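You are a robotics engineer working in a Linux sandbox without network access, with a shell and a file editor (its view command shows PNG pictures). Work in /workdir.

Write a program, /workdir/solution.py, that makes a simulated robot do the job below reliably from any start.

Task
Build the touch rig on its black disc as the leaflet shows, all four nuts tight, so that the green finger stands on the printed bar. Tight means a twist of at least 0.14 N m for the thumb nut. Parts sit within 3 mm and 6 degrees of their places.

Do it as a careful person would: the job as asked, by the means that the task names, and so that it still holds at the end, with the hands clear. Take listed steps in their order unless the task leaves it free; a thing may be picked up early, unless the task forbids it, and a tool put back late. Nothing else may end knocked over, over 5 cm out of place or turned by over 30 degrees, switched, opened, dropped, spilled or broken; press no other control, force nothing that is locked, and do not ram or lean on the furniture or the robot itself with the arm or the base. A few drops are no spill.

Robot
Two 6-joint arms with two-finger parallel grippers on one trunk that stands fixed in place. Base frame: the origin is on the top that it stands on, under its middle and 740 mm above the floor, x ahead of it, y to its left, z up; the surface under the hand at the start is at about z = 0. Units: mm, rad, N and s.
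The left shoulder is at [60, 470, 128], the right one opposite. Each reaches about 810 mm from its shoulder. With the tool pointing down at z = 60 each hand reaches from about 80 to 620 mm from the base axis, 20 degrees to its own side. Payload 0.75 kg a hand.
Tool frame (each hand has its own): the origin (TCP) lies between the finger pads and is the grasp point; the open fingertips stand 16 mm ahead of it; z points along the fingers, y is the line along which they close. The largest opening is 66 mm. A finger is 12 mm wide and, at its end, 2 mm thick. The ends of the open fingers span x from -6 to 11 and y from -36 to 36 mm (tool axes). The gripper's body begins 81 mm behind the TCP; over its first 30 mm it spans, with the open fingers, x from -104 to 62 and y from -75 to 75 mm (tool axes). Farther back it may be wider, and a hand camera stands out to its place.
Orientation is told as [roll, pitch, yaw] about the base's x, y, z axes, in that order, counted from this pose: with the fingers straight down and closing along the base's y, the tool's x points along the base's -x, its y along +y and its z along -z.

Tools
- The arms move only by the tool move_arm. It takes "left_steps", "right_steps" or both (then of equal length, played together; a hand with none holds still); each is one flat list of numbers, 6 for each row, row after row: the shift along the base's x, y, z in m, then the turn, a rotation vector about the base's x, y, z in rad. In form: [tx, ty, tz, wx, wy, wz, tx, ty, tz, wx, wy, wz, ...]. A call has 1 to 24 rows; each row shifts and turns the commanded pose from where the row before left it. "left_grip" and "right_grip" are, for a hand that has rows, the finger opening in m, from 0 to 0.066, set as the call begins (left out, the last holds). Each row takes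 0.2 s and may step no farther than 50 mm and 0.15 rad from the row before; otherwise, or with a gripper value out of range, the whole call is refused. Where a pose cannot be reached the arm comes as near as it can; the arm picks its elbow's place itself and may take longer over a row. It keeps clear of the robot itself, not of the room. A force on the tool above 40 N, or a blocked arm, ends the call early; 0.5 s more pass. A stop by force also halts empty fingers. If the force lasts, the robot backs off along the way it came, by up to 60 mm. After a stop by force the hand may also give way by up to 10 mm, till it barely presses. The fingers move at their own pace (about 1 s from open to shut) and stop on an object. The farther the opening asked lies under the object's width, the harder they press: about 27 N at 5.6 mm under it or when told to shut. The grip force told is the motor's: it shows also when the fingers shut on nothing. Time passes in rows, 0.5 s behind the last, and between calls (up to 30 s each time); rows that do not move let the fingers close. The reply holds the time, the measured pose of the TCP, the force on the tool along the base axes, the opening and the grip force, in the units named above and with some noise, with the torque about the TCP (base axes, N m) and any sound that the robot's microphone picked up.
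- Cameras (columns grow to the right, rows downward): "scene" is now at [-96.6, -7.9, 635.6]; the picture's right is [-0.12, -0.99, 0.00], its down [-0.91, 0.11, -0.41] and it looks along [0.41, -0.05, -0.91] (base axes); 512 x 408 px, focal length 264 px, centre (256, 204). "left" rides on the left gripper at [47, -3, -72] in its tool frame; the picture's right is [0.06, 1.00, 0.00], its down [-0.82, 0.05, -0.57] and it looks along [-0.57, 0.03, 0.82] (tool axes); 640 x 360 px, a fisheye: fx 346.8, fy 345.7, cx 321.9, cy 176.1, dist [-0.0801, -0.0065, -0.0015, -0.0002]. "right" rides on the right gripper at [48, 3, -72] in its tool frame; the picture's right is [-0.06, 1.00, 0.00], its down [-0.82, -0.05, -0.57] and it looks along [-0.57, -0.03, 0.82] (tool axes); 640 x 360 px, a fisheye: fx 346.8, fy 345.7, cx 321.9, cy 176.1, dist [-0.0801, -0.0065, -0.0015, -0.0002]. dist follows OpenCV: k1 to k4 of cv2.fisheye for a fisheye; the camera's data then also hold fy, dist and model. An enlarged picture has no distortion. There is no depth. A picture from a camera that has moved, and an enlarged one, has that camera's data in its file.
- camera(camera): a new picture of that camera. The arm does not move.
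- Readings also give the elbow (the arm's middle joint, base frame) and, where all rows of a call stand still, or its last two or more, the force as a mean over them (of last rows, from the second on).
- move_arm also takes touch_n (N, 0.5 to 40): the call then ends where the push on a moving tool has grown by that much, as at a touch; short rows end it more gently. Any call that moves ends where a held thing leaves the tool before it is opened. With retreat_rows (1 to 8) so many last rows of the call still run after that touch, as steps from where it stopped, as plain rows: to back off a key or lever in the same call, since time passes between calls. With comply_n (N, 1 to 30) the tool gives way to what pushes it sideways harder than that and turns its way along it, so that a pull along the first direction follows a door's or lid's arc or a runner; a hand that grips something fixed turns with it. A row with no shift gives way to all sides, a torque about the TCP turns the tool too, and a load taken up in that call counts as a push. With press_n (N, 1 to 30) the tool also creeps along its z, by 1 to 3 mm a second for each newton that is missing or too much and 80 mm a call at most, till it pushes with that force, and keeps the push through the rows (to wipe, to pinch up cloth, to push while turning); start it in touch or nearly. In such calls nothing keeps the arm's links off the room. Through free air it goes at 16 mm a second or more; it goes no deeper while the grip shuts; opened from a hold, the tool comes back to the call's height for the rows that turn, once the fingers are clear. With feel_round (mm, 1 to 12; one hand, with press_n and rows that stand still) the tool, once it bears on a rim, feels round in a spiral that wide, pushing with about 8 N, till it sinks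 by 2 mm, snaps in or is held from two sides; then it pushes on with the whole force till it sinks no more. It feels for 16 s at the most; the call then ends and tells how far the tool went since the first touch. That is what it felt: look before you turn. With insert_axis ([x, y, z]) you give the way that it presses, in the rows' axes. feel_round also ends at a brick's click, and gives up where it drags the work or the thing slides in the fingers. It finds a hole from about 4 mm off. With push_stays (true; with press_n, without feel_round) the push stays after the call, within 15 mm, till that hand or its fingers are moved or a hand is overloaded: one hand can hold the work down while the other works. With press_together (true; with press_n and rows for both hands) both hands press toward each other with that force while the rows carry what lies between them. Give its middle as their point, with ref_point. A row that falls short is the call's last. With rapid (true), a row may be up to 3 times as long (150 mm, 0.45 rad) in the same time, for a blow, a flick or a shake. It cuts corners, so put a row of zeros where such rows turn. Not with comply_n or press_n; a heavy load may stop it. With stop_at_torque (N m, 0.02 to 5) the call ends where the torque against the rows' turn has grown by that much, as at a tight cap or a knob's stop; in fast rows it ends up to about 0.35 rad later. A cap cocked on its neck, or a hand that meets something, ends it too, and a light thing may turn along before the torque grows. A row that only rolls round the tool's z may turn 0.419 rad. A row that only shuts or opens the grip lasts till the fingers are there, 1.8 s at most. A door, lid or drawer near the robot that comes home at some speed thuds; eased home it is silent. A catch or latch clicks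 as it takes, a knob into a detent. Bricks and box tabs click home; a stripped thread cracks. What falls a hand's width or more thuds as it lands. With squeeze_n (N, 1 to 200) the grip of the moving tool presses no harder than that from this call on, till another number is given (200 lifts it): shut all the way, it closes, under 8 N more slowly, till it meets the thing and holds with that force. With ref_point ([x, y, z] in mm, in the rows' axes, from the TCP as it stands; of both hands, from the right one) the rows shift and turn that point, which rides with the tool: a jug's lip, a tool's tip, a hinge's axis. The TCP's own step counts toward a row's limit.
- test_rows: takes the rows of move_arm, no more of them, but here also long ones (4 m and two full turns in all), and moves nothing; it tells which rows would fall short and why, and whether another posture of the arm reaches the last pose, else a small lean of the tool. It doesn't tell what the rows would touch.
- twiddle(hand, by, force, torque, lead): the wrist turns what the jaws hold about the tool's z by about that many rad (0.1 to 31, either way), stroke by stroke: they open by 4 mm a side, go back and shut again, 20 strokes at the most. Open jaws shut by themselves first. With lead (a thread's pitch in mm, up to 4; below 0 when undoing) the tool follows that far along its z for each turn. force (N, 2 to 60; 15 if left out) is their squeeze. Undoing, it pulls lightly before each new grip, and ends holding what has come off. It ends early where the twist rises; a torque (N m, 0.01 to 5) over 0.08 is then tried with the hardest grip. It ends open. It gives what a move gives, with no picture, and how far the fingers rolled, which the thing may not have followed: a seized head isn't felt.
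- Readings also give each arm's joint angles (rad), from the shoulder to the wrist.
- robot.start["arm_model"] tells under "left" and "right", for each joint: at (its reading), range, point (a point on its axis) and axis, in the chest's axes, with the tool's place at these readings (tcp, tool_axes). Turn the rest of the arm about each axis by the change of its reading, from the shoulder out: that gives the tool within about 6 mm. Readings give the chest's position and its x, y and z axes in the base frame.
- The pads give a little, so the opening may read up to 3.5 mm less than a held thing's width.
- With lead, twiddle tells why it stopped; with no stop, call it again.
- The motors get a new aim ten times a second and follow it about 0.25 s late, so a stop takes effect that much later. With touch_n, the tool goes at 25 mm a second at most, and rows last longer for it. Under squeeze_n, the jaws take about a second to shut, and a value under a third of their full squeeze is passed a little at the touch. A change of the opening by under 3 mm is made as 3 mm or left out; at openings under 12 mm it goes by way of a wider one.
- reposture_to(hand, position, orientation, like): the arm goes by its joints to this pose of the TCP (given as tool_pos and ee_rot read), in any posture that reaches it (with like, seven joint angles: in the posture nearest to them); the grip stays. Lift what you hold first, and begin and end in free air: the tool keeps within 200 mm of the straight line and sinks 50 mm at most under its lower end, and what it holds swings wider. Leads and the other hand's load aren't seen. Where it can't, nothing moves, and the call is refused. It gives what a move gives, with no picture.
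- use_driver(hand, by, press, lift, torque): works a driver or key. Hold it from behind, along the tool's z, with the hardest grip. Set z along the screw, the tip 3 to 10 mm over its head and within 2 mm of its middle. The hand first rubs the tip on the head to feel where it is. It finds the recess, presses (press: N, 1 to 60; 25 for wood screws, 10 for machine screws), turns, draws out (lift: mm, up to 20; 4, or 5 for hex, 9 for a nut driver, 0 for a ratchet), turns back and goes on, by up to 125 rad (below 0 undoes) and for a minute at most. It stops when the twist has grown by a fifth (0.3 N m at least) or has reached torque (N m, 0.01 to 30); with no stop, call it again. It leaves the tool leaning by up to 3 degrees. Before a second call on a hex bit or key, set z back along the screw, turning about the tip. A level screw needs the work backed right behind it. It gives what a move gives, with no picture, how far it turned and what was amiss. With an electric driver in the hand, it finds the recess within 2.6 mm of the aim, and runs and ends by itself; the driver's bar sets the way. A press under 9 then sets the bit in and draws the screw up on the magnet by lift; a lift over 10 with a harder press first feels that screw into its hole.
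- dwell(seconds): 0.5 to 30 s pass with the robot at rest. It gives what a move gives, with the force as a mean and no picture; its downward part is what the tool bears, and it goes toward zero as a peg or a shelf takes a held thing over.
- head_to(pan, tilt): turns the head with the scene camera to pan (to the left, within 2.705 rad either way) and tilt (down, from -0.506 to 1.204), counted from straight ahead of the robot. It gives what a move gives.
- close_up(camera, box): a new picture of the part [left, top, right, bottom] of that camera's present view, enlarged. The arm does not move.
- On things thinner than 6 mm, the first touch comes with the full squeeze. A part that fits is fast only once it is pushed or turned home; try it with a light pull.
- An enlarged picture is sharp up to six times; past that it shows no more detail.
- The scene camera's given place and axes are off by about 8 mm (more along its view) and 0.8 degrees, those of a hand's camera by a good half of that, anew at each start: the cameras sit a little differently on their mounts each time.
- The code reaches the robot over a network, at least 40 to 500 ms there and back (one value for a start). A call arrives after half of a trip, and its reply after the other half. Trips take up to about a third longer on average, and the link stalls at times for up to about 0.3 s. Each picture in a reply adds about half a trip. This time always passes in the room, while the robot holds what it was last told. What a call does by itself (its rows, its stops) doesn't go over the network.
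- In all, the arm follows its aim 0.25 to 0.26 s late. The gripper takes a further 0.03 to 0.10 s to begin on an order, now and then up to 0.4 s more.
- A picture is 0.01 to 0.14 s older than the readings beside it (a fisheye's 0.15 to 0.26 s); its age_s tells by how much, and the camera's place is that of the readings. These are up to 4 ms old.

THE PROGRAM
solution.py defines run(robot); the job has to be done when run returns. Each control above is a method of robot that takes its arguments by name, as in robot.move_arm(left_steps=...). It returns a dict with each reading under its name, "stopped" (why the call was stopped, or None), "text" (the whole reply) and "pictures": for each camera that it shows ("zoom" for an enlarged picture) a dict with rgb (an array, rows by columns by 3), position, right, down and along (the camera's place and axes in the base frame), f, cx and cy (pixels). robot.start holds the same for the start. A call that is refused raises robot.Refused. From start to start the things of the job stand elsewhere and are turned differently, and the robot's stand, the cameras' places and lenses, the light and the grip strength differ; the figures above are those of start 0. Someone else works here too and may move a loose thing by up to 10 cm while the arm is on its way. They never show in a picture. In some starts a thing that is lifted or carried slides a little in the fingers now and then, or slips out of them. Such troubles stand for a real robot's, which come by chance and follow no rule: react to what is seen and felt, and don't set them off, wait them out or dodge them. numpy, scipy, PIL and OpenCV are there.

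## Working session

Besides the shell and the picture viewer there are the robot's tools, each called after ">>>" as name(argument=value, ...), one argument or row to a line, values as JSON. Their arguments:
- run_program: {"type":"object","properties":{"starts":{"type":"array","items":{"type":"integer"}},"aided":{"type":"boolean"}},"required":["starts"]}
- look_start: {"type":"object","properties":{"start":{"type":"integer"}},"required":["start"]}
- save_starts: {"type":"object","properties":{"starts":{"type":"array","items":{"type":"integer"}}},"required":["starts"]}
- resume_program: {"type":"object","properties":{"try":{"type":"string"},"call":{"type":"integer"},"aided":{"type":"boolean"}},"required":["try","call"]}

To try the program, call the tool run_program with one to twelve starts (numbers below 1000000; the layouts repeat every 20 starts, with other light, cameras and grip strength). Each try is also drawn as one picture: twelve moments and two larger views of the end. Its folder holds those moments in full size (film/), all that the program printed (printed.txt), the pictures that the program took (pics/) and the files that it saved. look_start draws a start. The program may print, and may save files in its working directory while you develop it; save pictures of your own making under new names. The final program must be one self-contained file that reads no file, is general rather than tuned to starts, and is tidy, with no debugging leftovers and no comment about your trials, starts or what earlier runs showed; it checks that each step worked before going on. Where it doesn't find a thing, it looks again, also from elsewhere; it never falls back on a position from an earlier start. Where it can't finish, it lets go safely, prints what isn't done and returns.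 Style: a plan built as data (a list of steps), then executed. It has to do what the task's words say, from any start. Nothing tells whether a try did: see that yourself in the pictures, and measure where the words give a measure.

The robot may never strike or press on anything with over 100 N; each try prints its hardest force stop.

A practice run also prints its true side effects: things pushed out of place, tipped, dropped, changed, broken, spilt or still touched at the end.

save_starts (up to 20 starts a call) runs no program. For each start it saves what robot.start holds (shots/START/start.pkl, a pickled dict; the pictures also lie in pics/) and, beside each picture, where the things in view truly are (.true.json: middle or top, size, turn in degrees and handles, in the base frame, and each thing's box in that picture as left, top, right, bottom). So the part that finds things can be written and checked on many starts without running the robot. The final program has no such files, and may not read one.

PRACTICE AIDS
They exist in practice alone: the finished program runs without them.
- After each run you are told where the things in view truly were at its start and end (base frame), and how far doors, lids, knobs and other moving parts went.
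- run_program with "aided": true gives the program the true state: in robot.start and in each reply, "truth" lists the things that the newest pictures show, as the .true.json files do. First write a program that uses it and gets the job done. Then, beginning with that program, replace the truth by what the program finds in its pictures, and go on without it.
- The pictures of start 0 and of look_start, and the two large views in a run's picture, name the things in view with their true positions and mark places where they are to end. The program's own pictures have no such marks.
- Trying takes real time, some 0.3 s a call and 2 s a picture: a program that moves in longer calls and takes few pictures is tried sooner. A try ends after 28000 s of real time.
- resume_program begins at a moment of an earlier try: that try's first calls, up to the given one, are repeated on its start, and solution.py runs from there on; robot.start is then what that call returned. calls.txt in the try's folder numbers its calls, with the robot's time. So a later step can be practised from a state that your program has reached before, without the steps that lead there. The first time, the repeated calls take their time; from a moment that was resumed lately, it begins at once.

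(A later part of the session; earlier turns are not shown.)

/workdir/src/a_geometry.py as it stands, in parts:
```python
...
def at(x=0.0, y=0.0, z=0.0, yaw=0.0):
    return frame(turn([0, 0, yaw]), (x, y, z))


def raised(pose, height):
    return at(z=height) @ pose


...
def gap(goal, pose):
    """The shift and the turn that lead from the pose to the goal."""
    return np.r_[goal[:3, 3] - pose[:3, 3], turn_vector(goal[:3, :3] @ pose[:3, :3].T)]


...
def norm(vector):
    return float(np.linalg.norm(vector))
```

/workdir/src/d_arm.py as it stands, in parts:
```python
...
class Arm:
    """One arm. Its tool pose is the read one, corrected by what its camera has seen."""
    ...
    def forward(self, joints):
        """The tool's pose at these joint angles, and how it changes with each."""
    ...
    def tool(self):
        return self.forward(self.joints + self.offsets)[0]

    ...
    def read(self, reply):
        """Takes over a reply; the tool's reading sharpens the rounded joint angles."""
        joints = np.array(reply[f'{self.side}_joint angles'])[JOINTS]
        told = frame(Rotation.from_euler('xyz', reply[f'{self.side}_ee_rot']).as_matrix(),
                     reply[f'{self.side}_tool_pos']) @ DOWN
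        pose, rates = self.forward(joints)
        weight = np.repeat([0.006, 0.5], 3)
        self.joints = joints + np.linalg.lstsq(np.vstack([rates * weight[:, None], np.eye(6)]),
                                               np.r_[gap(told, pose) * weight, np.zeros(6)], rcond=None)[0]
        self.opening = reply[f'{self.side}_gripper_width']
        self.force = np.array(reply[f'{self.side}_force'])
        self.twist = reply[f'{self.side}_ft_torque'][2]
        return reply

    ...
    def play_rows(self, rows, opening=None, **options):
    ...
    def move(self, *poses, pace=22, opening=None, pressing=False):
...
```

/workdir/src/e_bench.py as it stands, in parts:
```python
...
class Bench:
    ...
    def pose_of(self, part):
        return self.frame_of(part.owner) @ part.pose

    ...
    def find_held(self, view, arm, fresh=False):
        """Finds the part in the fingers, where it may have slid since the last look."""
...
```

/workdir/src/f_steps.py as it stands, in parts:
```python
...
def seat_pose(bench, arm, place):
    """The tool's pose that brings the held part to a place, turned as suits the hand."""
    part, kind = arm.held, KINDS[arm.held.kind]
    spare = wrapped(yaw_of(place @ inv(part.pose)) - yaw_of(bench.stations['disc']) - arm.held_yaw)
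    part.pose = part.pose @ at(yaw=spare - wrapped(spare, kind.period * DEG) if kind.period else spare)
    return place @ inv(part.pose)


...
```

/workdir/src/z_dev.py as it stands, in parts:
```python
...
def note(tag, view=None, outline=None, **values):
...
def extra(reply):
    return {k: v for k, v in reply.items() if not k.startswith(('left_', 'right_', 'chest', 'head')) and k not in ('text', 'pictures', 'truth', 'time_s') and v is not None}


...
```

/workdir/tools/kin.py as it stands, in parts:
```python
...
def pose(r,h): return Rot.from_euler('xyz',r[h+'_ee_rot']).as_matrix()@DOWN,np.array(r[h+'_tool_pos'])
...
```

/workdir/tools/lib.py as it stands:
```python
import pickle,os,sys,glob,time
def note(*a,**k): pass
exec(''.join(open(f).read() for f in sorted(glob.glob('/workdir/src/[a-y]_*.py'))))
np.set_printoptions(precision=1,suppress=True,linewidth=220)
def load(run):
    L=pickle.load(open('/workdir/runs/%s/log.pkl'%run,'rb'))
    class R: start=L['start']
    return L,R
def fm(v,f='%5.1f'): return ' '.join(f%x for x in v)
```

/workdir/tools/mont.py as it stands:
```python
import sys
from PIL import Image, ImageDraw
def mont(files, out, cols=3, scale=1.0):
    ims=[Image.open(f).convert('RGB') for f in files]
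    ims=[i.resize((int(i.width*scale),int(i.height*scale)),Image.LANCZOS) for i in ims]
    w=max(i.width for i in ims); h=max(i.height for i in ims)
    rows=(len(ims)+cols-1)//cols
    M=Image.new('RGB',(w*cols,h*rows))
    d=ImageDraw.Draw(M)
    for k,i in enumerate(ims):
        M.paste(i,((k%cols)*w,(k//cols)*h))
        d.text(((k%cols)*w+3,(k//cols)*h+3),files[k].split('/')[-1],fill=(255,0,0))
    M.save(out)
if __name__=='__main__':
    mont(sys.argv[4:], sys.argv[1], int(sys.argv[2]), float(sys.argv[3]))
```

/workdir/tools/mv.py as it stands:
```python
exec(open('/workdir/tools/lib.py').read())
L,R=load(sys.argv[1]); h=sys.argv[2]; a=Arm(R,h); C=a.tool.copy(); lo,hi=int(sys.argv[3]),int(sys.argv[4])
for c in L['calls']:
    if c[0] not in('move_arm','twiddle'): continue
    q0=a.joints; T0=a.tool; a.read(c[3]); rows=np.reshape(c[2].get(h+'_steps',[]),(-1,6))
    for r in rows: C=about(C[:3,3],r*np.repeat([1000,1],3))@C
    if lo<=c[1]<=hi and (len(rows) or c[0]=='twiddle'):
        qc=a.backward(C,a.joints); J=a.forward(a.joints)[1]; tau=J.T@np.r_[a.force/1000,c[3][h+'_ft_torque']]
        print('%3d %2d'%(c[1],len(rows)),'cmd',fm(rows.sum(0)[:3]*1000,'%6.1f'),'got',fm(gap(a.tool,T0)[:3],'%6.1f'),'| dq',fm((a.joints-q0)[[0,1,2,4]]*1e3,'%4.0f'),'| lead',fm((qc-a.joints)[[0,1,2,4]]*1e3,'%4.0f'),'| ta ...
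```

```bash
cd /workdir && for r in 010_start1 011_start1 012_start1 013_start1; do echo == $r; wc -l runs/$r/printed.txt; ls runs/$r | tr '\n' ' '; sed -n '/def run/,$p' runs/$r/solution.py | head -45 | cut -c1-170; done 2>&1 | head -150
```

```text
== 010_start1
0 runs/010_start1/printed.txt
calls.txt film film.png log.pkl pics printed.txt solution.py def run(robot):
    st={'r':robot.start}
    def call(name, tag='', **k):
        r=getattr(robot,name)(**k); st['r']=r
        LOG.append((name,k,r,tag)); return r
    H=('left','right')
    K={h:Kin(robot.start,h) for h in H}
    C={h:pose(robot.start,h) for h in H}
    def path(P,tag,**k):
        for h in P:
            rows=[]
            for R,p in P[h]:
                rows+=list((p-C[h][1])/1000)+list(lg(R@C[h][0].T)); C[h]=(R,p)
            k[h+'_steps']=rows
        return call('move_arm',tag,**k)
    def to(T,n,tag,**k):
        return path({h:[(DOWN,C[h][1]+(np.array(T[h])-C[h][1])*(i+1)/n) for i in range(n)] for h in T},tag,**k)
    def rel(d,n,tag,**k): return to({h:C[h][1]+d for h in H},n,tag,**k)
    to({'left':[214,-20,150],'right':[175,-244,170]},10,'go')
    Q={h:K[h].ik(*C[h],joints(st['r'],h)) for h in H}
    def js(dl,dr,tag):
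        Q['left']+=np.array(dl)*1e-3; Q['right']+=np.array(dr)*1e-3
        w=np.array([0,0,0,0,0,0.03])
        if tag=='zero': path({h:[K[h].fk(Q[h])[:2]]*3 for h in H},tag)
        if tag=='wig': path({h:[K[h].fk(Q[h]+w)[:2],K[h].fk(Q[h])[:2]] for h in H},tag)
        if tag=='roll':
            for h in H: Q[h]+=w
            path({h:[K[h].fk(Q[h])[:2]] for h in H},tag)
        if tag=='comply': path({h:[K[h].fk(Q[h])[:2]] for h in H},tag,comply_n=30)
        if tag=='comply1':
            path({h:[K[h].fk(Q[h])[:2]] for h in H[1:]},tag,comply_n=30); Q['left']-=np.array(dl)*1e-3
        if tag=='single':
            path({h:[K[h].fk(Q[h])[:2]] for h in H[1:]},tag); Q['left']-=np.array(dl)*1e-3
        if tag=='torque':
            path({h:[K[h].fk(Q[h])[:2]] for h in H[1:]},tag,stop_at_torque=5); Q['left']-=np.array(dl)*1e-3
        if tag=='rapid': path({h:[K[h].fk(Q[h])[:2]] for h in H},tag,rapid=True)
        if tag=='touch': path({h:[K[h].fk(Q[h])[:2]] for h in H},tag,touch_n=35)
    for tag in ('single','comply1','torque','comply'):
      try:
        for i in range(14): js([0,0,2,0,0,0],[0,0,0,2,2,0],tag)
      except robot.Refused as e: print(tag,e)
    pickle.dump(LOG,open('log.pkl','wb'))
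== 011_start1
0 runs/011_start1/printed.txt
calls.txt film film.png log.pkl pics printed.txt solution.py def run(robot):
    H=('left','right'); st={'r':robot.start}
    K={h:Kin(robot.start,h) for h in H}
    rng=np.random.default_rng(int(robot.start['left_tool_pos'][1]*10))
    def step(G,tag,n=1,hop=None,rot=True,lateral=True):
        k={}; Q={}
        for h in H:
            q=fuse(K[h],st['r'],h); g=K[h].ik(DOWN,G[h],q)
            R0,p0,_=K[h].fk(q); d=np.r_[(G[h]-p0)/1000,lg(DOWN@R0.T)*rot]
            if not lateral: d[:2]=0
            if hop is None: rows=np.tile(d/n,(n,1))
            else:
                rows=np.zeros((len(hop),6)); rows[0]=d; rows[:,2]+=np.array(hop)/1000
            k[h+'_steps']=list(rows.ravel()); Q[h]=(q,g)
        r=st['r']=robot.move_arm(**k)
        for h in H:
            q1=fuse(K[h],r,h); q,g=Q[h]
            LOG.append((h,tag,q,g,0*q,q1,K[h].fk(q1)[1]-G[h],r[h+'_force'],r['time_s']))
    for rep in range(9):
        mode=rep%3
        hop=[[10,0,-10],[10,0,-4,-3,-2,-1],[20,0,-8,-6,-3,-3]][mode]
        G={'left':np.array([200,60,110.])+rng.uniform(-25,25,3),'right':np.array([200,-180,130.])+rng.uniform(-25,25,3)}
        def up(z): return {h:G[h]+[0,0,z] for h in H}
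        step(up(60),(mode,'go'),10 if rep==0 else 4)
        step(up(15),(mode,'a0'),3); step(up(4),(mode,'a1'),2)
        for h in H: G[h]=G[h]+np.r_[rng.uniform(-2,2,2),0]
        for i in range(5): step(up(2),(mode,'b%d'%i),hop=hop,rot=False)
        step(up(-1),(mode,'c0'),1,rot=False,lateral=False); step(up(-5),(mode,'c1'),1,rot=False,lateral=False)
    pickle.dump(LOG,open('log.pkl','wb'))
== 012_start1
0 runs/012_start1/printed.txt
calls.txt film film.png log.pkl pics printed.txt solution.py def run(robot):
    H=('left','right')
    C={h:pose(robot.start,h) for h in H}
    P={'left':np.array([200,200,150.]),'right':np.array([200,-270,190.])}
    robot.move_arm(**{h+'_steps':list(np.r_[(P[h]-C[h][1])/1000,lg(DOWN@C[h][0].T)]/10)*10 for h in H})
    def test(h,p,yaw=0,pitch=0,roll=0):
        R=rv([np.radians(roll),0,0])@rv([0,np.radians(pitch),0])@rv([0,0,np.radians(yaw)])
        r=robot.test_rows(**{h+'_steps':[0,0,0]+list(lg(R))+list((np.array(p)-P[h])/1000)+[0,0,0]})
        LOG.append((h,p,yaw,pitch,roll,r)); return r
    for p in ([50,-356,28],[100,-356,28]):
        for yaw,pitch,roll in [(0,0,0),(0,0,-10),(0,0,-15),(0,0,-20),(0,0,-25),(0,0,-30),(0,30,0),(0,45,0),(0,-30,0),(0,-45,0),(0,-60,0),(0,30,-15),(0,-30,-15),(90,0,0),(
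            test('right',p,yaw,pitch,roll)
    for y in (-340,-330,-320,-310,-300,-290): test('right',[60,y,28])
    for x in (125,145,165):
        for yaw in (0,60,90): test('right',[x,-358,80],yaw)
    for p in ([15,130,26],[15,150,26],[50,130,26],[15,300,26],[60,305,26],[100,305,26]): test('left',p)
    for p in ([135,0,40],[150,-20,40]):
        for yaw in (0,90,-90,-170): test('left',p,yaw)
    test('right',[197,-20,130],179); test('right',[140,30,85])
    pickle.dump(LOG,open('log.pkl','wb'))
== 013_start1
12 runs/013_start1/printed.txt
calls.txt film film.png log.pkl pics printed.txt solution.py def run(robot):
    H=('left','right')
    C={h:pose(robot.start,h) for h in H}
    P={'left':np.array([200,200,150.]),'right':np.array([110,-290,130.])}
    robot.move_arm(**{h+'_steps':list(np.r_[(P[h]+[0,0,70]-C[h][1])/1000,lg(DOWN@C[h][0].T)]/10)*10+[0,0,-.035,0,0,0]*2 for h in H})
    LOG.append(robot.close_up(camera='right',box=[100,0,540,280]))
    def test(h,x,z,yaw=0,pitch=0,roll=0):
        R=rv([np.radians(roll),0,0])@rv([0,np.radians(pitch),0])@rv([0,0,np.radians(yaw)])
        r=robot.test_rows(**{h+'_steps':[0,.04,0]+list(lg(R))+list((np.array([x,-290,z])-P[h])/1000)+[0,0,0]+[0,-.16,0,0,0,0]})
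        m=re.findall(r'row 3: (.*?); short by ([\d.]+) mm',r['text'])
        return '%4.0f%s'%(-410+float(m[0][1]),' ' if 'body' in m[0][0] else '*') if m else '  ok '
    for g in (34,14):
        robot.move_arm(right_steps=[0]*6,right_grip=g/1000)
        for o in ([(0,0,0),(0,0,-15),(0,0,-30),(0,40,0),(0,0,-50),(0,0,-70)] if g==34 else [(0,0,0),(0,0,-15),(0,0,-30),(90,0,0),(90,0,-20),(90,0,-40)]):
            print(g,o,' | '.join(' '.join(test('right',x,z,*o) for x in (30,70,110,140)) for z in (28,38)))
    pickle.dump(LOG,open('log.pkl','wb'))
```

```bash
cd /workdir && cat > /tmp/e1.py <<'E'
def experiment(bench):
    arm = bench.arms['right']; part = arm.held
    bar = next(p for p in bench.parts if p.kind == 'printed bar')
    def goal(h): return raised(seat_pose(bench, arm, bench.pose_of(bar) @ at(21, 25, 10)), h)
    def look(tag):
        bench.find_held(bench.look(arm, 'disc'), arm)
        note(tag, d=gap(bench.pose_of(part), bench.pose_of(bar) @ at(21, 25, 10))[:3], inhand=part.pose[:3, 3], F=arm.force, w=arm.opening, z=arm.tool[2, 3])
    arm.move(raised(arm.tool, 12), goal(18), goal(6))
    look('E0')
    r = arm.play_rows(np.zeros(6), 0, squeeze_n=1)
    note('squeeze', g=r['right_grip_force'], x=extra(r))
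    look('E1')
    for i in range(6):
        r = arm.play_rows([0, 0, -0.002, 0, 0, 0])
        note('row', g=r['right_grip_force'], s=r['stopped'])
        look('E2')
    arm.move(raised(arm.tool, 8))
    look('E3')
E
python3 tools/build.py dev "[]" 022_start2 c402 /tmp/e1.py
```

```text
resume at call 402
```

>>> resume_program(
  try="022_start2",
  call=402,
  aided=true,
)

```text
start 2: the program ran to its end; ended at 511 s after 18 calls; force stops 0; side effects: fr pin0 is still touched; picture: runs/023_start2/film.png
truly, at the start (base frame, mm): rig base disc middle [197.0, -33.0, 23.0], turned -84.0 degrees; spacer middle [89.0, 279.0, 13.0], turned -87.0 degrees; spacer middle [91.0, 233.0, 13.0], turned -87.0 degrees; spacer middle [93.0, 187.0, 13.0], turned -87.0 degrees; spacer middle [95.0, 141.0, 13.0], turned -87.0 degrees; lower plate middle [215.0, 244.0, 18.0], turned -87.0 degrees; load cell middle [219.0, 148.0, 25.0], turned -87.0 degrees; upper plate middle [72.0, -242.0, 18.0], turned -90.0 degrees; printed bar middle [152.0, -242.0, 21.0], turned -90.0 degrees; locating pin middle [218.0, -192.0, 22.0], turned -90.0 degrees; locating pin middle [218.0, -230.0, 22.0], turned -90.0 degrees; locating pin middle [218.0, -268.0, 22.0], turned -90.0 degrees; locating pin middle [218.0, -306.0, 22.0], turned -90.0 degrees; collared post middle [216.0, -364.0, 67.0], turned -90.0 degrees; finger arm middle [80.0, -352.0, 17.0], turned -90.0 degrees; test finger middle [162.0, -352.0, 40.0], turned -90.0 degrees
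truly, at the end (base frame, mm): rig base disc middle [197.0, -33.0, 23.0], turned -85.0 degrees; spacer middle [175.0, 5.0, 16.0], turned -85.0 degrees; lower plate middle [198.0, -34.0, 25.0], turned -85.0 degrees; load cell middle [198.0, -33.0, 35.0], turned -85.0 degrees; upper plate middle [198.0, -33.0, 49.0], turned -85.0 degrees; printed bar middle [198.0, -33.0, 67.0], turned -84.0 degrees; locating pin middle [217.0, -4.0, 78.0], turned -85.0 degrees; locating pin middle [218.0, -229.0, 22.0], turned -90.0 degrees; locating pin middle [218.0, -267.0, 22.0], turned -90.0 degrees; collared post middle [216.0, -363.0, 67.0], turned -90.0 degrees; finger arm middle [80.0, -351.0, 17.0], turned -90.0 degrees; test finger middle [162.0, -351.0, 40.0], turned -90.0 degrees; thumb nut middle [139.0, 280.0, 14.0], turned -87.0 degrees; thumb nut middle [141.0, 234.0, 14.0], turned -87.0 degrees; thumb nut middle [143.0, 188.0, 14.0], turned -87.0 degrees; backdrop cloth middle [324.0, 408.0, 20.0], its own corners [[223.0, 483.0, 5.0], [269.0, 387.0, 1.0], [374.0, 317.0, 1.0], [364.0, 528.0, 1.0]], 28% lying open
done [] calls 420 cpu 3
```

```bash
cd /workdir; grep -vE "look disc|match " runs/023_start2/notes.txt | cut -c1-220
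```

```text
404 500s E0 d=[-0.58 0.33 -1.02] inhand=[1.92 -0.35 33.3] F=[5.2 12.6 9.0] w=10.60 z=94.10
405 502s squeeze g=3.80 x={"right joints allow a turn about the tool's z of": [1.92, -4.189]}
406 502s E1 d=[-0.23 0.23 -1.49] inhand=[1.84 -0.30 33.2] F=[1.10 4.4 2.70] w=11.50 z=93.57
407 503s row g=3.10 s=None
408 503s E2 d=[-0.24 0.37 -1.40] inhand=[1.97 -0.29 33.1] F=[3.5 8.7 6.3] w=11.50 z=93.58
409 504s row g=2.90 s=None
410 504s E2 d=[-0.13 0.52 -1.64] inhand=[2.13 -0.33 33.1] F=[3.4 8.0 5.5] w=11.50 z=93.28
411 506s row g=2.30 s=None
412 506s E2 d=[-0.10 0.21 -1.28] inhand=[2.09 -0.21 29.8] F=[0.80 4.7 4.1] w=11.70 z=90.31
413 507s row g=2.30 s=None
414 507s E2 d=[-0.07 0.40 -1.27] inhand=[2.18 -0.20 29.6] F=[2.50 7.3 4.3] w=11.70 z=90.19
415 508s row g=2.40 s=None
416 508s E2 d=[-0.04 0.13 -1.55] inhand=[2.04 -0.22 27.6] F=[2.70 8.2 6.4] w=11.70 z=87.91
417 510s row g=2.60 s=None
418 510s E2 d=[0.26 0.45 -2.11] inhand=[1.91 -0.17 27.5] F=[1.60 6.6 6.1] w=11.70 z=87.25
420 511s E3 d=[1.23 2.08 -0.70] inhand=[1.98 -0.07 27.4] F=[0.80 0.90 -4.3] w=11.50 z=88.53
```

```bash
cd /workdir && cat > tools/tr.py <<'E'
exec(open('/workdir/tools/lib.py').read())
L,R=load(sys.argv[1]); lo,hi=int(sys.argv[2]),int(sys.argv[3]); names=sys.argv[4:]
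for c in L['calls']:
    if c[0]!='view' and lo<=c[1]<=hi and c[3].get('truth'):
        print(c[1],c[0],[(t['name'][:8],t.get('middle'),t.get('size'),t.get('turn_deg',t.get('turn'))) for t in c[3]['truth'] if any(n in t['name'] for n in names)])
E
python3 - <<'E'
exec(open('/workdir/tools/lib.py').read())
L,R=load('023_start2')
for c in L['calls'][:3]:
    if c[0]!='view': print(c[0],c[1],str(c[3].get('truth'))[:600])
E
python3 tools/mv.py 023_start2 right 0 500; python3 tools/mont.py /tmp/m.png 3 0.7 runs/022_start2/o0402.jpg runs/023_start2/o0404.jpg runs/023_start2/o0420.jpg
```

```text
move_arm 403 [{'name': 'rig base disc', 'centre': [197.0, -33.0, 23.0], 'size': [200.0, 200.0, 46.0], 'yaw': -85.0, 'tilt': 0, 'foot_top_z': [0.0, 46.0]}, {'name': 'spacer', 'centre': [175.0, 5.0, 16.0], 'size': [15.0, 15.0, 12.0], 'yaw': -85.0, 'tilt': 0, 'foot_top_z': [10.0, 22.0]}, {'name': 'lower plate', 'centre': [198.0, -34.0, 25.0], 'size': [120.0, 58.0, 6.0], 'yaw': -85.0, 'tilt': 0, 'foot_top_z': [22.0, 28.0]}, {'name': 'load cell', 'centre': [198.0, -33.0, 35.0], 'size': [26.0, 26.0, 34.0], 'yaw': -85.0, 'tilt': 1, 'foot_top_z': [18.0, 52.0]}, {'name': 'upper plate', 'centre': [199.0, -33.0, 50.0
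close_up 404 [{'name': 'rig base disc', 'centre': [197.0, -33.0, 23.0], 'size': [200.0, 200.0, 46.0], 'yaw': -85.0, 'tilt': 0, 'foot_top_z': [0.0, 46.0]}, {'name': 'spacer', 'centre': [175.0, 5.0, 16.0], 'size': [15.0, 15.0, 12.0], 'yaw': -85.0, 'tilt': 0, 'foot_top_z': [10.0, 22.0]}, {'name': 'lower plate', 'centre': [198.0, -34.0, 25.0], 'size': [120.0, 58.0, 6.0], 'yaw': -85.0, 'tilt': 0, 'foot_top_z': [22.0, 28.0]}, {'name': 'load cell', 'centre': [198.0, -33.0, 35.0], 'size': [26.0, 26.0, 34.0], 'yaw': -85.0, 'tilt': 1, 'foot_top_z': [18.0, 52.0]}, {'name': 'upper plate', 'centre': [199.0, -33.0, 50.0
403  4 cmd    4.1  -27.0   -0.3 got    5.1  -25.8   -6.1 | dq  -28  -82  160  -76 | lead    2  -14    4    4 | tau  -0.4  -4.4  -5.8  -2.3
405  1 cmd    0.0    0.0    0.0 got   -0.1   -0.2   -0.5 | dq   -1   -1    4   -3 | lead    3  -13    0    7 | tau   0.2  -1.4  -2.0  -0.9
407  1 cmd    0.0    0.0   -2.0 got    0.1    0.1   -0.1 | dq    0   -0    1   -1 | lead    3  -12    4    3 | tau  -0.3  -3.0  -4.0  -1.5
409  1 cmd    0.0    0.0   -2.0 got    0.2    0.2   -0.3 | dq   -0    0    1   -3 | lead    3  -10    7   -0 | tau  -0.3  -2.6  -3.6  -1.4
411  1 cmd    0.0    0.0   -2.0 got   -0.0   -0.5   -3.0 | dq   -1    0   10  -11 | lead    4   -9    1    5 | tau   0.4  -1.9  -2.2  -0.7
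413  1 cmd    0.0    0.0   -2.0 got    0.2    0.2   -0.2 | dq   -0    0    0   -2 | lead    4   -7    5    1 | tau   0.1  -2.0  -3.0  -1.2
415  1 cmd    0.0    0.0   -2.0 got   -0.2   -0.6   -2.4 | dq   -0   -0    9   -9 | lead    5   -5    0    3 | tau   0.1  -3.1  -3.9  -1.4
417  1 cmd    0.0    0.0   -2.0 got    0.1    0.5   -0.6 | dq    0    0    2   -5 | lead    4   -4    3    3 | tau   0.3  -2.9  -3.3  -1.0
419  1 cmd    1.1    3.6   20.2 got    1.0    1.3    1.4 | dq   -1   -0   -4   -3 | lead    5  -41    1   -1 | tau  -0.3   2.1   1.0  -0.2
```

View /tmp/m.png

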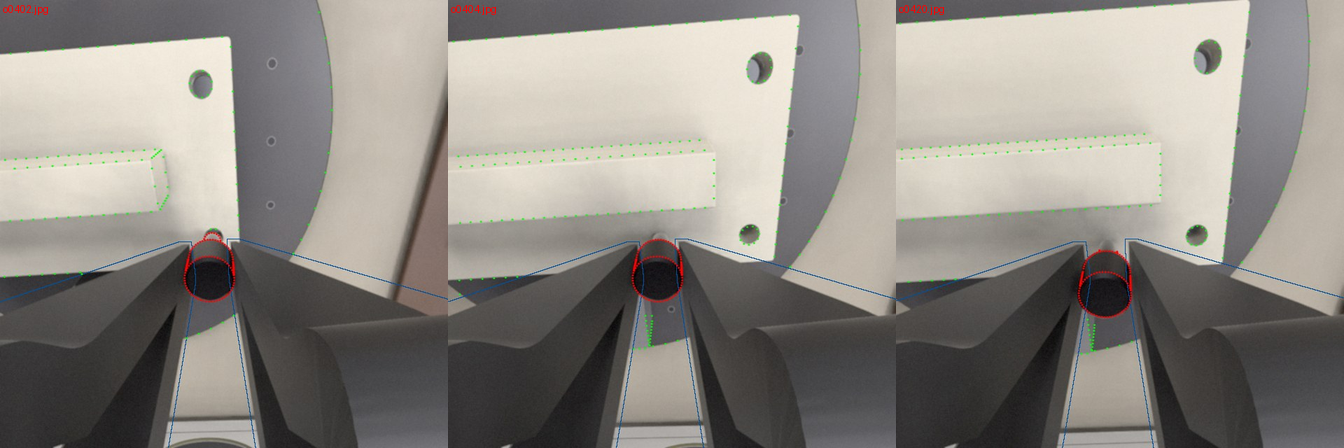

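```bash
cd /workdir && cat > tools/tr.py <<'E'
exec(open('/workdir/tools/lib.py').read())
L,R=load(sys.argv[1]); lo,hi=int(sys.argv[2]),int(sys.argv[3]); names=sys.argv[4:]; last=None
for c in L['calls']:
    if c[0]!='view' and lo<=c[1]<=hi and c[3].get('truth'):
        s=' | '.join('%s %s yaw %d tilt %d z %s'%(t['name'][-5:],fm(t['centre'],'%d'),t['yaw'],t['tilt'],fm(t['foot_top_z'],'%d')) for t in c[3]['truth'] if any(n in t['name'] for n in names) and not ('pin' in t['name'] and t['centre'][2]==22))
        if s!=last: print(c[1],c[0][:5],s)
        last=s
E
python3 tools/tr.py 023_start2 0 500 locating printed; python3 tools/tr.py 022_start2 395 415 locating printed upper; python3 - <<'E'
import json,glob
seen=set()
for f in glob.glob('/workdir/shots/2/pics/*.true.json')+glob.glob('/workdir/shots/2/*.true.json'):
    d=json.load(open(f)); d=d if isinstance(d,list) else list(d.values())[0]
    for t in d:
        if t['name'] not in seen: seen.add(t['name']); print(t['name'],t.get('size'),t.get('foot_top_z'))
E
```

```text
403 move_ d bar 199 -33 67 yaw -84 tilt 2 z 51 83 | g pin 216 -5 76 yaw -85 tilt 2 z 62 89
404 close d bar 199 -33 67 yaw -84 tilt 3 z 51 83 | g pin 216 -5 76 yaw -85 tilt 2 z 62 89
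405 move_ d bar 198 -33 67 yaw -84 tilt 1 z 51 82 | g pin 216 -5 76 yaw -85 tilt 3 z 62 90
411 move_ d bar 198 -33 67 yaw -84 tilt 1 z 51 82 | g pin 216 -6 76 yaw -85 tilt 3 z 62 90
413 move_ d bar 198 -33 67 yaw -84 tilt 1 z 51 82 | g pin 216 -5 76 yaw -85 tilt 3 z 62 90
414 close d bar 198 -33 67 yaw -84 tilt 1 z 51 82 | g pin 216 -5 76 yaw -85 tilt 4 z 62 90
415 move_ d bar 198 -33 67 yaw -84 tilt 1 z 51 82 | g pin 216 -6 76 yaw -85 tilt 3 z 62 90
418 close d bar 198 -33 67 yaw -84 tilt 1 z 51 82 | g pin 216 -6 76 yaw -85 tilt 4 z 62 90
419 move_ d bar 198 -33 67 yaw -84 tilt 0 z 52 81 | g pin 217 -4 77 yaw -85 tilt 4 z 63 92
395 move_ plate 198 -33 49 yaw -85 tilt 0 z 46 52 | d bar 198 -33 67 yaw -84 tilt 0 z 52 81
398 move_ plate 198 -33 49 yaw -85 tilt 0 z 46 52 | d bar 198 -33 67 yaw -84 tilt 0 z 52 81 | g pin 220 -189 45 yaw -90 tilt 1 z 31 59
399 move_ plate 198 -33 49 yaw -85 tilt 0 z 46 52 | d bar 198 -33 67 yaw -84 tilt 0 z 52 81 | g pin 213 19 89 yaw -85 tilt 0 z 75 103
400 close plate 198 -33 49 yaw -85 tilt 0 z 46 52 | d bar 198 -33 67 yaw -84 tilt 0 z 52 81 | g pin 213 19 89 yaw -85 tilt 0 z 75 102
401 move_ plate 198 -33 49 yaw -85 tilt 0 z 46 52 | d bar 198 -33 67 yaw -84 tilt 0 z 52 81 | g pin 211 21 81 yaw -85 tilt 2 z 67 95
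403 move_ plate 198 -33 49 yaw -85 tilt 0 z 46 52 | d bar 198 -33 67 yaw -84 tilt 0 z 52 81 | g pin 212 22 78 yaw -85 tilt 2 z 64 92
404 move_ plate 198 -33 49 yaw -85 tilt 0 z 46 52 | d bar 198 -33 67 yaw -84 tilt 0 z 52 81 | g pin 213 21 76 yaw -85 tilt 2 z 62 90
406 move_ plate 198 -33 49 yaw -85 tilt 0 z 46 52 | d bar 198 -33 67 yaw -84 tilt 0 z 52 81 | g pin 213 20 74 yaw -85 tilt 2 z 60 88
407 move_ plate 198 -33 49 yaw -85 tilt 0 z 46 52 | d bar 198 -33 67 yaw -84 tilt 0 z 52 81 | g pin 213 21 74 yaw -85 tilt 2 z 60 88
408 move_ plate 198 -33 49 yaw -85 tilt 0 z 46 52 | d bar 198 -33 67 yaw -84 tilt 0 z 52 81 | g pin 212 21 74 yaw -85 tilt 2 z 60 88
409 move_ plate 198 -33 49 yaw -84 tilt 0 z 46 52 | d bar 198 -32 67 yaw -84 tilt 0 z 52 81 | g pin 213 23 69 yaw -85 tilt 2 z 55 83
410 move_ plate 198 -33 52 yaw -84 tilt 4 z 45 59 | d bar 198 -30 69 yaw -83 tilt 4 z 50 87 | g pin 212 24 65 yaw -85 tilt 2 z 51 79
411 move_ plate 198 -32 55 yaw -84 tilt 9 z 43 67 | d bar 198 -28 72 yaw -83 tilt 9 z 49 95 | g pin 212 24 63 yaw -85 tilt 2 z 49 77
412 move_ plate 198 -32 55 yaw -84 tilt 9 z 43 67 | d bar 198 -28 72 yaw -83 tilt 9 z 49 96 | g pin 212 24 63 yaw -85 tilt 2 z 49 77
413 move_ plate 198 -28 57 yaw -85 tilt 12 z 41 73 | d bar 197 -23 74 yaw -84 tilt 12 z 47 100 | g pin 213 27 62 yaw -85 tilt 2 z 48 76
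414 move_ plate 198 -28 57 yaw -85 tilt 12 z 41 72 | d bar 197 -23 73 yaw -84 tilt 12 z 47 100 | g pin 213 27 62 yaw -85 tilt 2 z 48 76
415 move_ plate 197 -25 57 yaw -86 tilt 13 z 40 74 | d bar 197 -20 74 yaw -85 tilt 13 z 46 101 | g pin 213 30 61 yaw -85 tilt 2 z 47 75Traceback (most recent call last):
  File "<stdin>", line 5, in <module>
TypeError: 'float' object is not iterable
```

```bash
cd /workdir && cat > /tmp/q.py <<'E'
exec(open('/workdir/tools/lib.py').read())
np.set_printoptions(precision=2)
for run,h in (('020_start0','left'),('020_start1','left'),('020_start2','left'),('022_start2','right')):
    L,R=load(run); a=Arm(R,h); D=[]; last=None
    for c in L['calls']:
        if c[0]!='move_arm': continue
        q0=a.joints; a.read(c[3]); rows=np.reshape(c[2].get(h+'_steps',[]),(-1,6))
        J=a.forward(a.joints)[1]; W=np.r_[a.force,c[3][h+'_ft_torque']]
        wrist=a.tool[:3,3]-a.tool[:3,2]*norm(a.zero_tool[:3,3]-a.points[4])
        Jw=J[:3]+np.cross(J[3:].T,wrist-a.tool[:3,3]).T
        tau=np.r_[(Jw.T@a.force/1000)[:3],W[3:]]
        if len(rows) and last is not None:
            cmd=rows.sum(0)*np.repeat([1000,1],3); Jm=a.forward((a.joints+q0)/2)[1]
            if not c[3]['stopped'] and 'press_n' not in c[2] and norm(cmd[3:])<0.06 and norm(cmd[:3])<45:
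                D.append(np.r_[(np.linalg.solve(Jm,cmd)-(a.joints-q0))*1e3,tau-last,tau,(a.joints-q0)*1e3])
        last=tau
    D=np.array(D); print(run,len(D),norm(a.zero_tool[:3,3]-a.points[4]))
    for j in range(3):
        x,y=D[:,j],D[:,6+j]; k=x@y/(x@x); print(' joint',j+1,'kp %.0f'%(-k*1e3),'corr %.2f'%np.corrcoef(x,y)[0,1],'resid mrad %.1f'%((y-k*x).std()/abs(k)),'tau moving+',np.percentile(D[D[:,18+j]>5,12+j],[10,50,90]),'moving-',np.percentile(D[D[:,18+j]<-5,12+j],[10,50,90]))
E
python3 /tmp/q.py
```

```text
020_start0 150 199.71935309328444
 joint 1 kp 45 corr -0.26 resid mrad 8.4 tau moving+ [-0.39 -0.22 -0.13] moving- [-0.17  0.05  0.28]
 joint 2 kp 129 corr -0.89 resid mrad 6.7 tau moving+ [-2.13 -1.57 -1.33] moving- [1.73 2.87 3.48]
 joint 3 kp 147 corr -0.56 resid mrad 9.6 tau moving+ [-2.88 -2.01 -1.59] moving- [0.88 2.38 2.57]
020_start1 112 199.71852693228035
 joint 1 kp 17 corr -0.12 resid mrad 20.8 tau moving+ [-0.56 -0.22 -0.03] moving- [-0.14  0.14  0.27]
 joint 2 kp 126 corr -0.89 resid mrad 5.3 tau moving+ [-3.22 -2.06 -1.28] moving- [2.41 2.73 3.77]
 joint 3 kp 167 corr -0.51 resid mrad 7.5 tau moving+ [-2.17 -1.9  -1.53] moving- [2.2  2.48 2.72]
020_start2 128 199.72964226674014
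 joint 1 kp 48 corr -0.25 resid mrad 7.5 tau moving+ [-0.42 -0.36 -0.01] moving- [-0.2   0.04  0.14]
 joint 2 kp 124 corr -0.89 resid mrad 5.7 tau moving+ [-2.64 -1.56 -1.13] moving- [2.35 2.83 3.88]
 joint 3 kp 141 corr -0.43 resid mrad 10.0 tau moving+ [-2.11 -1.86 -1.5 ] moving- [2.02 2.37 2.56]
022_start2 57 199.8123369564552
 joint 1 kp 41 corr -0.22 resid mrad 8.6 tau moving+ [-0.15 -0.02  0.11] moving- [-0.42 -0.1   0.22]
 joint 2 kp 131 corr -0.88 resid mrad 4.4 tau moving+ [-1.64 -1.47 -1.15] moving- [2.24 2.4  3.22]
 joint 3 kp 169 corr -0.52 resid mrad 6.7 tau moving+ [-3.36 -1.62 -1.2 ] moving- [1.95 2.08 2.36]
```

```bash
cd /workdir && cat > /tmp/q.py <<'E'
exec(open('/workdir/tools/lib.py').read())
np.set_printoptions(precision=2)
for run,h in (('020_start2','left'),):
    L,R=load(run); a=Arm(R,h); D=[]; last=None; lead=np.zeros(6)
    for c in L['calls']:
        if c[0]!='move_arm': continue
        q0=a.joints; a.read(c[3]); rows=np.reshape(c[2].get(h+'_steps',[]),(-1,6))
        J=a.forward(a.joints)[1]; W=np.r_[a.force,c[3][h+'_ft_torque']]
        wrist=a.tool[:3,3]-a.tool[:3,2]*norm(a.zero_tool[:3,3]-a.points[4])
        Jw=J[:3]+np.cross(J[3:].T,wrist-a.tool[:3,3]).T
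        tau=np.r_[(Jw.T@a.force/1000)[:3],J[3:].T[3:]@W[3:]]
        if len(rows) and last is not None:
            cmd=rows.sum(0)*np.repeat([1000,1],3); Jm=a.forward((a.joints+q0)/2)[1]
            dc=np.linalg.solve(Jm,cmd)*1e3; dq=(a.joints-q0)*1e3
            if not c[3]['stopped'] and 'press_n' not in c[2] and norm(cmd[3:])<0.1 and norm(cmd[:3])<45:
                D.append(np.r_[dc-dq,tau-last]); lead+=dc-dq
            else: lead*=0
            if 70<c[1]<125: print('%3d %2d'%(c[1],len(rows)),'dc',fm(dc[[1,2,4]],'%5.0f'),' dq',fm(dq[[1,2,4]],'%5.0f'),' lead',fm(lead[[1,2,4]],'%4.0f'),' tau',fm(tau[[1,2]]),'%.2f'%tau[4],' || q1 %4.0f %4.0f %4.0f %5.2f'%(dc[0],dq[0],lead[0],tau[0]),' q4 %4.0f %4.0f %4.0f %5.2f'%(dc[3],dq[3],lead[3],tau[3]))
        last=tau
    D=np.array(D)
    for j in range(6):
        b=np.linalg.lstsq(D[:,:6],D[:,6+j],rcond=None)[0]; print(j+1,b*1e3,D[:,6+j].std(),(D[:,6+j]-D[:,:6]@b).std())
E
python3 /tmp/q.py
```

```text
 71 24 dc  -938  1236  -135  dq  -983  1182   -30  lead   -0   -0    0  tau   2.1  -1.1 -0.35  || q1   97  129   -0 -0.47  q4   15  -64   -0 -0.12
 72  2 dc    73    52   -99  dq    45    51   -85  lead   27    1  -14  tau  -1.2  -1.7 0.32  || q1   -0    4   -4 -0.26  q4   -2   -0   -2  0.07
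 75  6 dc    51    78  -152  dq    52    84  -157  lead   27   -5   -9  tau  -1.1  -2.0 0.31  || q1  -26  -21   -9  0.13  q4   24   21    1 -0.07
 76  1 dc    20     0   -27  dq    21     2   -26  lead   25   -7  -10  tau  -1.5  -0.9 0.34  || q1  -10   -8  -11  0.15  q4   14   12    3 -0.04
 77  2 dc    26    15   -44  dq    26    10   -43  lead   26   -1  -11  tau  -1.4  -2.0 0.36  || q1   -3   -4  -10  0.09  q4    3    1    5 -0.10
 78  1 dc     7     5    -9  dq     8     7   -13  lead   25   -3   -8  tau  -1.3  -1.2 0.22  || q1    1   -0   -9  0.39  q4    2    6    1 -0.08
 79  1 dc    -0     0     0  dq     2     0     0  lead   23   -4   -8  tau  -1.0  -0.7 -0.01  || q1   -0   -1   -8  0.06  q4    0    4   -2  0.04
 81  4 dc   -72   -39    72  dq   -46   -27    62  lead   -4  -16    2  tau   2.3   2.2 -0.37  || q1    0   -3   -5  0.37  q4   -1   -0   -3 -0.03
 82 15 dc   674 -1061   444  dq   683 -1097   450  lead   -0   -0    0  tau  -2.0  -0.9 0.15  || q1 -191 -196   -0  0.46  q4    5    9   -0  0.03
 84  2 dc    -1    23   -34  dq     3    18   -29  lead   -4    5   -5  tau  -2.3  -2.1 0.33  || q1   -2   -1   -1 -0.11  q4    5    5    0 -0.09
 86  1 dc    -0    15   -22  dq     0    21   -28  lead   -4   -1    1  tau  -1.4  -1.8 0.34  || q1   -1   -0   -1 -0.14  q4    1    0    2 -0.03
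 87  1 dc    -0     0    -2  dq     0     1    -1  lead   -4   -2   -0  tau  -1.3  -1.8 0.37  || q1   -1   -0   -2 -0.23  q4    1   -0    3 -0.04
 88  1 dc    -0     0    -3  dq     0     0    -0  lead   -4   -2   -3  tau  -1.6  -0.6 0.24  || q1   -1    0   -3 -0.08  q4    1    0    4 -0.02
 89  1 dc    -0     0    -4  dq     1    -0    -3  lead   -5   -2   -4  tau  -1.3  -0.5 0.21  || q1   -1   -0   -3  0.46  q4    1   -0    6  0.04
 90  1 dc    10    13   -19  dq     2    11   -20  lead    2    1   -3  tau  -2.2  -2.0 0.31  || q1   -0   -2   -2 -0.03  q4    1    7    0 -0.09
 91  2 dc     4     8   -15  dq     6     6   -11  lead   -0    3   -6  tau  -2.6  -2.0 0.35  || q1    1   -1    0  0.20  q4   -1    0   -1 -0.01
 92  2 dc     6     7   -12  dq     6     7   -14  lead   -1    3   -4  tau  -2.1  -1.8 0.37  || q1    1   -0    1  0.45  q4    0    0   -1 -0.06
 93  2 dc     6     8   -14  dq     5     7   -14  lead   -0    3   -4  tau  -2.0  -1.9 0.37  || q1   -0   -0    1 -0.07  q4    0    0   -1 -0.05
 94  2 dc     5     7   -13  dq     6     7   -12  lead   -1    4   -5  tau  -2.5  -2.1 0.37  || q1   -0   -0    1 -0.41  q4    0   -0   -1 -0.04
 95  2 dc     6     7   -12  dq     5    12   -21  lead    1   -1    3  tau  -2.0  -1.9 0.32  || q1   -0    0    1 -0.33  q4    0   -1    1  0.06
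 96  2 dc     8     0   -12  dq     9     1    -5  lead    0   -2   -4  tau  -2.0  -1.2 0.39  || q1    0   -0    2  0.14  q4   -1   -0    0  0.00
 97  1 dc     1     0    -1  dq     2     1    -2  lead   -0   -2   -2  tau  -2.0  -1.3 0.38  || q1   -0    0    1 -0.34  q4   -0    0    0  0.02
 99  1 dc   -18    -2    -1  dq     0     2    -3  lead  -18   -6    0  tau  -0.8  -1.8 0.43  || q1   -3   -2    0  0.23  q4    4    5   -1 -0.07
100  1 dc    -0     0     0  dq    -1     2   -11  lead  -18   -9   11  tau   0.7  -1.7 0.31  || q1   -0    0   -0  0.35  q4    0   -0   -1  0.10
101  3 dc   -47   -31    47  dq   -22   -32    51  lead  -43   -8    7  tau   3.4   2.0 -0.28  || q1   -0   -0   -0 -0.11  q4    3    2   -1  0.07
103 18 dc  -859  1132  -222  dq  -953  1141  -191  lead   -0   -0    0  tau  -1.1  -1.9 0.31  || q1  185  191   -0 -0.32  q4  -28  -34   -0  0.13
106  5 dc    80    47  -113  dq    82    49  -119  lead   -2   -2    6  tau  -1.2  -2.1 0.33  || q1    2   -0    3  0.12  q4   -2   -1   -1  0.07
107  1 dc    23     0   -20  dq    23     1   -21  lead   -2   -3    7  tau  -1.3  -1.5 0.32  || q1    3   -2    7  0.23  q4   -1   -0   -2  0.10
108  2 dc    29    16   -44  dq    27    15   -42  lead    1   -2    5  tau  -1.2  -1.8 0.33  || q1    4    1   10 -0.35  q4   -1   -1   -2 -0.04
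109  1 dc    10     2   -11  dq    12     3   -14  lead   -1   -3    9  tau  -1.1  -1.8 0.33  || q1    3    2   10 -0.19  q4   -0    0   -3 -0.06
110  1 dc    -0     0     0  dq     5     1    -2  lead   -6   -4   10  tau  -0.7  -1.1 0.09  || q1   -0    6    5  0.12  q4    0   -2   -0  0.01
112  4 dc   -76   -42    80  dq   -54   -32    78  lead  -28  -14   12  tau   2.2   2.5 -0.32  || q1    3    4    4 -0.40  q4   -0   -0   -0  0.04
113 16 dc   798 -1164   416  dq   816 -1201   416  lead   -0   -0    0  tau  -2.5  -1.9 0.34  || q1 -121 -118    0  0.46  q4    9    6   -0  0.03
115  1 dc    -0    19   -35  dq     1    17   -36  lead   -1    2    1  tau  -1.6  -1.7 0.31  || q1   -1   -2    1  0.27  q4    9   10   -1 -0.05
117  1 dc    -0    18   -23  dq     4    10   -16  lead   -6   10   -6  tau  -2.1  -2.0 0.37  || q1   -0    0    1  0.34  q4    1    0   -1 -0.10
118  1 dc    -0     1     3  dq     0     7    -3  lead   -6    4   -0  tau  -1.2  -1.9 0.35  || q1   -0   -1    1 -0.06  q4    0   -0    0 -0.08
119  1 dc     0     0    -8  dq     1     2    -6  lead   -7    2   -3  tau  -1.3  -0.3 0.13  || q1    0   -2    3  0.15  q4    1    5   -5 -0.10
120  1 dc    -0     0    -2  dq     0     0    -5  lead   -7    2    0  tau  -1.3  -1.6 0.33  || q1    1    0    4  0.74  q4   -7   -0  -12  0.10
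121  1 dc     6    16   -20  dq     0    16   -21  lead   -1    3    1  tau  -2.1  -2.1 0.32  || q1    1   -0    6  0.21  q4   -2   -2  -12  0.06
122  2 dc     3    11   -16  dq     4     6   -12  lead   -2    7   -2  tau  -2.6  -1.8 0.37  || q1   -0    1    5  0.50  q4   -1   -2  -11  0.08
123  2 dc     4     6   -11  dq     2    12   -18  lead   -0    1    4  tau  -2.3  -2.0 0.33  || q1    0    0    5  0.12  q4   -0   -0  -11  0.11
124  1 dc     6     0   -10  dq     2     8   -14  lead    4   -7    8  tau  -1.7  -1.8 0.32  || q1    0    0    5  0.21  q4    0   -1   -9  0.08
1 [-47.36  -2.36  -6.86 -11.38   3.95 -10.02] 0.36920192653513134 0.3521236977750996
2 [ -11.02 -121.35  -16.32   -2.5    51.11  -13.82] 1.575561975637977 0.619319552293916
3 [ 129.69  -75.56 -234.84  -46.28 -141.52  -59.26] 1.5633420243385587 1.0010605478291617
4 [-6.01  1.06 -3.17 -4.57 -1.66  2.27] 0.08401536214360149 0.08055192966463211
5 [-24.71  12.    15.76   3.42  -3.41  14.15] 0.26316577038752004 0.20215166622712458
6 [-4.95  0.71 -0.53 -4.04  0.61 -1.3 ] 0.050820057493658866 0.04857689553267808
```

```bash
cd /workdir && cat runs/013_start1/printed.txt; python3 - <<'E'
import json,glob
for s in range(20):
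    T={}
    for f in glob.glob('/workdir/shots/%d/**/*.true.json'%s,recursive=True):
        d=json.load(open(f))
        if not isinstance(d,list): d=[v for v in d.values() if isinstance(v,list)][0]
        for t in d: T.setdefault(t['name'],t)
    print(s,[(k[:8],T[k]['centre'][:2],T[k]['yaw']) for k in ('rig base disc','finger arm','test finger','collared post') if k in T])
print({k:(t.get('size'),t.get('foot_top_z')) for k,t in T.items()})
E
```

```text
34 (0, 0, 0) -311  -311  -324  -326  | -312  -312  -325  -328 
34 (0, 0, -15) -325  -326  -342  -344  | -326  -326  -340  -343 
34 (0, 0, -30) -335  -336  -348  -356  | -334  -335  -347  -355 
34 (0, 40, 0) -296  -301  -330  -348  | -304  -326  -334  -350 
34 (0, 0, -50) -333  -335  -346  -354  | -333  -335  -345  -353 
34 (0, 0, -70) -339  -341  -352  -359  | -339  -341  -350  -358 
14 (0, 0, 0) -321  -321  -336  -337  | -322  -322  -335  -339 
14 (0, 0, -15) -337  -338  -351  -353  | -338  -338  -349  -353 
14 (0, 0, -30) -344  -345  -357  -365  | -343  -344  -357  -365 
14 (90, 0, 0) -333  -332  -340  -347  | -338  -337  -343  -353 
14 (90, 0, -20) -348  -350  -358  -366  | -346  -348  -358  -365 
14 (90, 0, -40) -344  -346  -357  -363  | -341  -342  -357  -363 
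0 [('rig base', [214.0, -42.0], -84.0), ('finger a', [103.0, -354.0], -90.0), ('test fin', [185.0, -354.0], -90.0), ('collared', [239.0, -366.0], -90.0)]
1 [('rig base', [176.0, -11.0], -83.0), ('finger a', [58.0, -356.0], -91.0), ('test fin', [140.0, -356.0], -91.0), ('collared', [194.0, -369.0], -91.0)]
2 [('rig base', [197.0, -33.0], -84.0), ('finger a', [80.0, -352.0], -90.0), ('test fin', [162.0, -352.0], -90.0), ('collared', [216.0, -364.0], -90.0)]
3 [('rig base', [212.0, -18.0], -76.0), ('finger a', [59.0, -354.0], -91.0), ('test fin', [141.0, -356.0], -91.0), ('collared', [194.0, -368.0], -91.0)]
4 [('rig base', [164.0, -24.0], -90.0), ('finger a', [80.0, -352.0], -90.0), ('test fin', [162.0, -352.0], -90.0), ('collared', [216.0, -364.0], -90.0)]
5 [('rig base', [178.0, -8.0], -89.0), ('finger a', [80.0, -352.0], -90.0), ('test fin', [162.0, -352.0], -90.0), ('collared', [216.0, -364.0], -90.0)]
6 [('rig base', [204.0, -27.0], -97.0), ('finger a', [75.0, -351.0], -93.0), ('test fin', [157.0, -355.0], -93.0), ('collared', [211.0, -370.0], -93.0)]
7 [('rig base', [214.0, -48.0], -94.0), ('finger a', [80.0, -352.0], -90.0), ('test fin', [162.0, -352.0], -90.0), ('collared', [216.0, -364.0], -90.0)]
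8 [('rig base', [216.0, -36.0], -85.0), ('finger a', [90.0, -356.0], -89.0), ('test fin', [172.0, -355.0], -89.0), ('collared', [226.0, -366.0], -89.0)]
9 [('rig base', [208.0, -34.0], -91.0), ('finger a', [80.0, -352.0], -90.0), ('test fin', [162.0, -352.0], -90.0), ('collared', [216.0, -364.0], -90.0)]
10 [('rig base', [200.0, -39.0], -88.0), ('finger a', [80.0, -352.0], -90.0), ('test fin', [162.0, -352.0], -90.0), ('collared', [216.0, -364.0], -90.0)]
11 [('rig base', [167.0, -16.0], -89.0), ('finger a', [80.0, -352.0], -90.0), ('test fin', [162.0, -352.0], -90.0), ('collared', [216.0, -364.0], -90.0)]
12 [('rig base', [176.0, -21.0], -85.0), ('finger a', [80.0, -352.0], -90.0), ('test fin', [162.0, -352.0], -90.0), ('collared', [216.0, -364.0], -90.0)]
13 [('rig base', [196.0, -21.0], -89.0), ('finger a', [35.0, -346.0], -95.0), ('test fin', [117.0, -353.0], -95.0), ('collared', [170.0, -369.0], -95.0)]
14 [('rig base', [213.0, -11.0], -88.0), ('finger a', [68.0, -355.0], -91.0), ('test fin', [150.0, -356.0], -91.0), ('collared', [204.0, -368.0], -91.0)]
15 [('rig base', [207.0, -28.0], -98.0), ('finger a', [75.0, -354.0], -90.0), ('test fin', [157.0, -354.0], -90.0), ('collared', [211.0, -367.0], -90.0)]
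16 [('rig base', [198.0, -29.0], -103.0), ('finger a', [80.0, -356.0], -90.0), ('test fin', [162.0, -356.0], -90.0), ('collared', [216.0, -368.0], -90.0)]
17 [('rig base', [201.0, -14.0], -91.0), ('finger a', [80.0, -352.0], -90.0), ('test fin', [162.0, -352.0], -90.0), ('collared', [216.0, -364.0], -90.0)]
18 [('rig base', [189.0, -30.0], -99.0), ('finger a', [80.0, -352.0], -90.0), ('test fin', [162.0, -352.0], -90.0), ('collared', [216.0, -364.0], -90.0)]
19 [('rig base', [191.0, -14.0], -93.0), ('finger a', [80.0, -352.0], -90.0), ('test fin', [162.0, -352.0], -90.0), ('collared', [216.0, -364.0], -90.0)]
{'rig base disc': ([200.0, 200.0, 46.0], [0.0, 46.0]), 'spacer': ([15.0, 15.0, 12.0], [7.0, 19.0]), 'lower plate': ([120.0, 58.0, 6.0], [15.0, 21.0]), 'load cell': ([26.0, 26.0, 34.0], [8.0, 42.0]), 'upper plate': ([120.0, 58.0, 6.0], [15.0, 21.0]), 'printed bar': ([120.0, 58.0, 29.0], [7.0, 36.0]), 'locating pin': ([12.0, 12.0, 28.0], [9.0, 36.0]), 'collared post': ([24.0, 24.0, 119.0], [7.0, 126.0]), 'finger arm': ([25.0, 92.0, 20.0], [7.0, 27.0]), 'test finger': ([20.0, 20.0, 66.0], [7.0, 73.0])}
```

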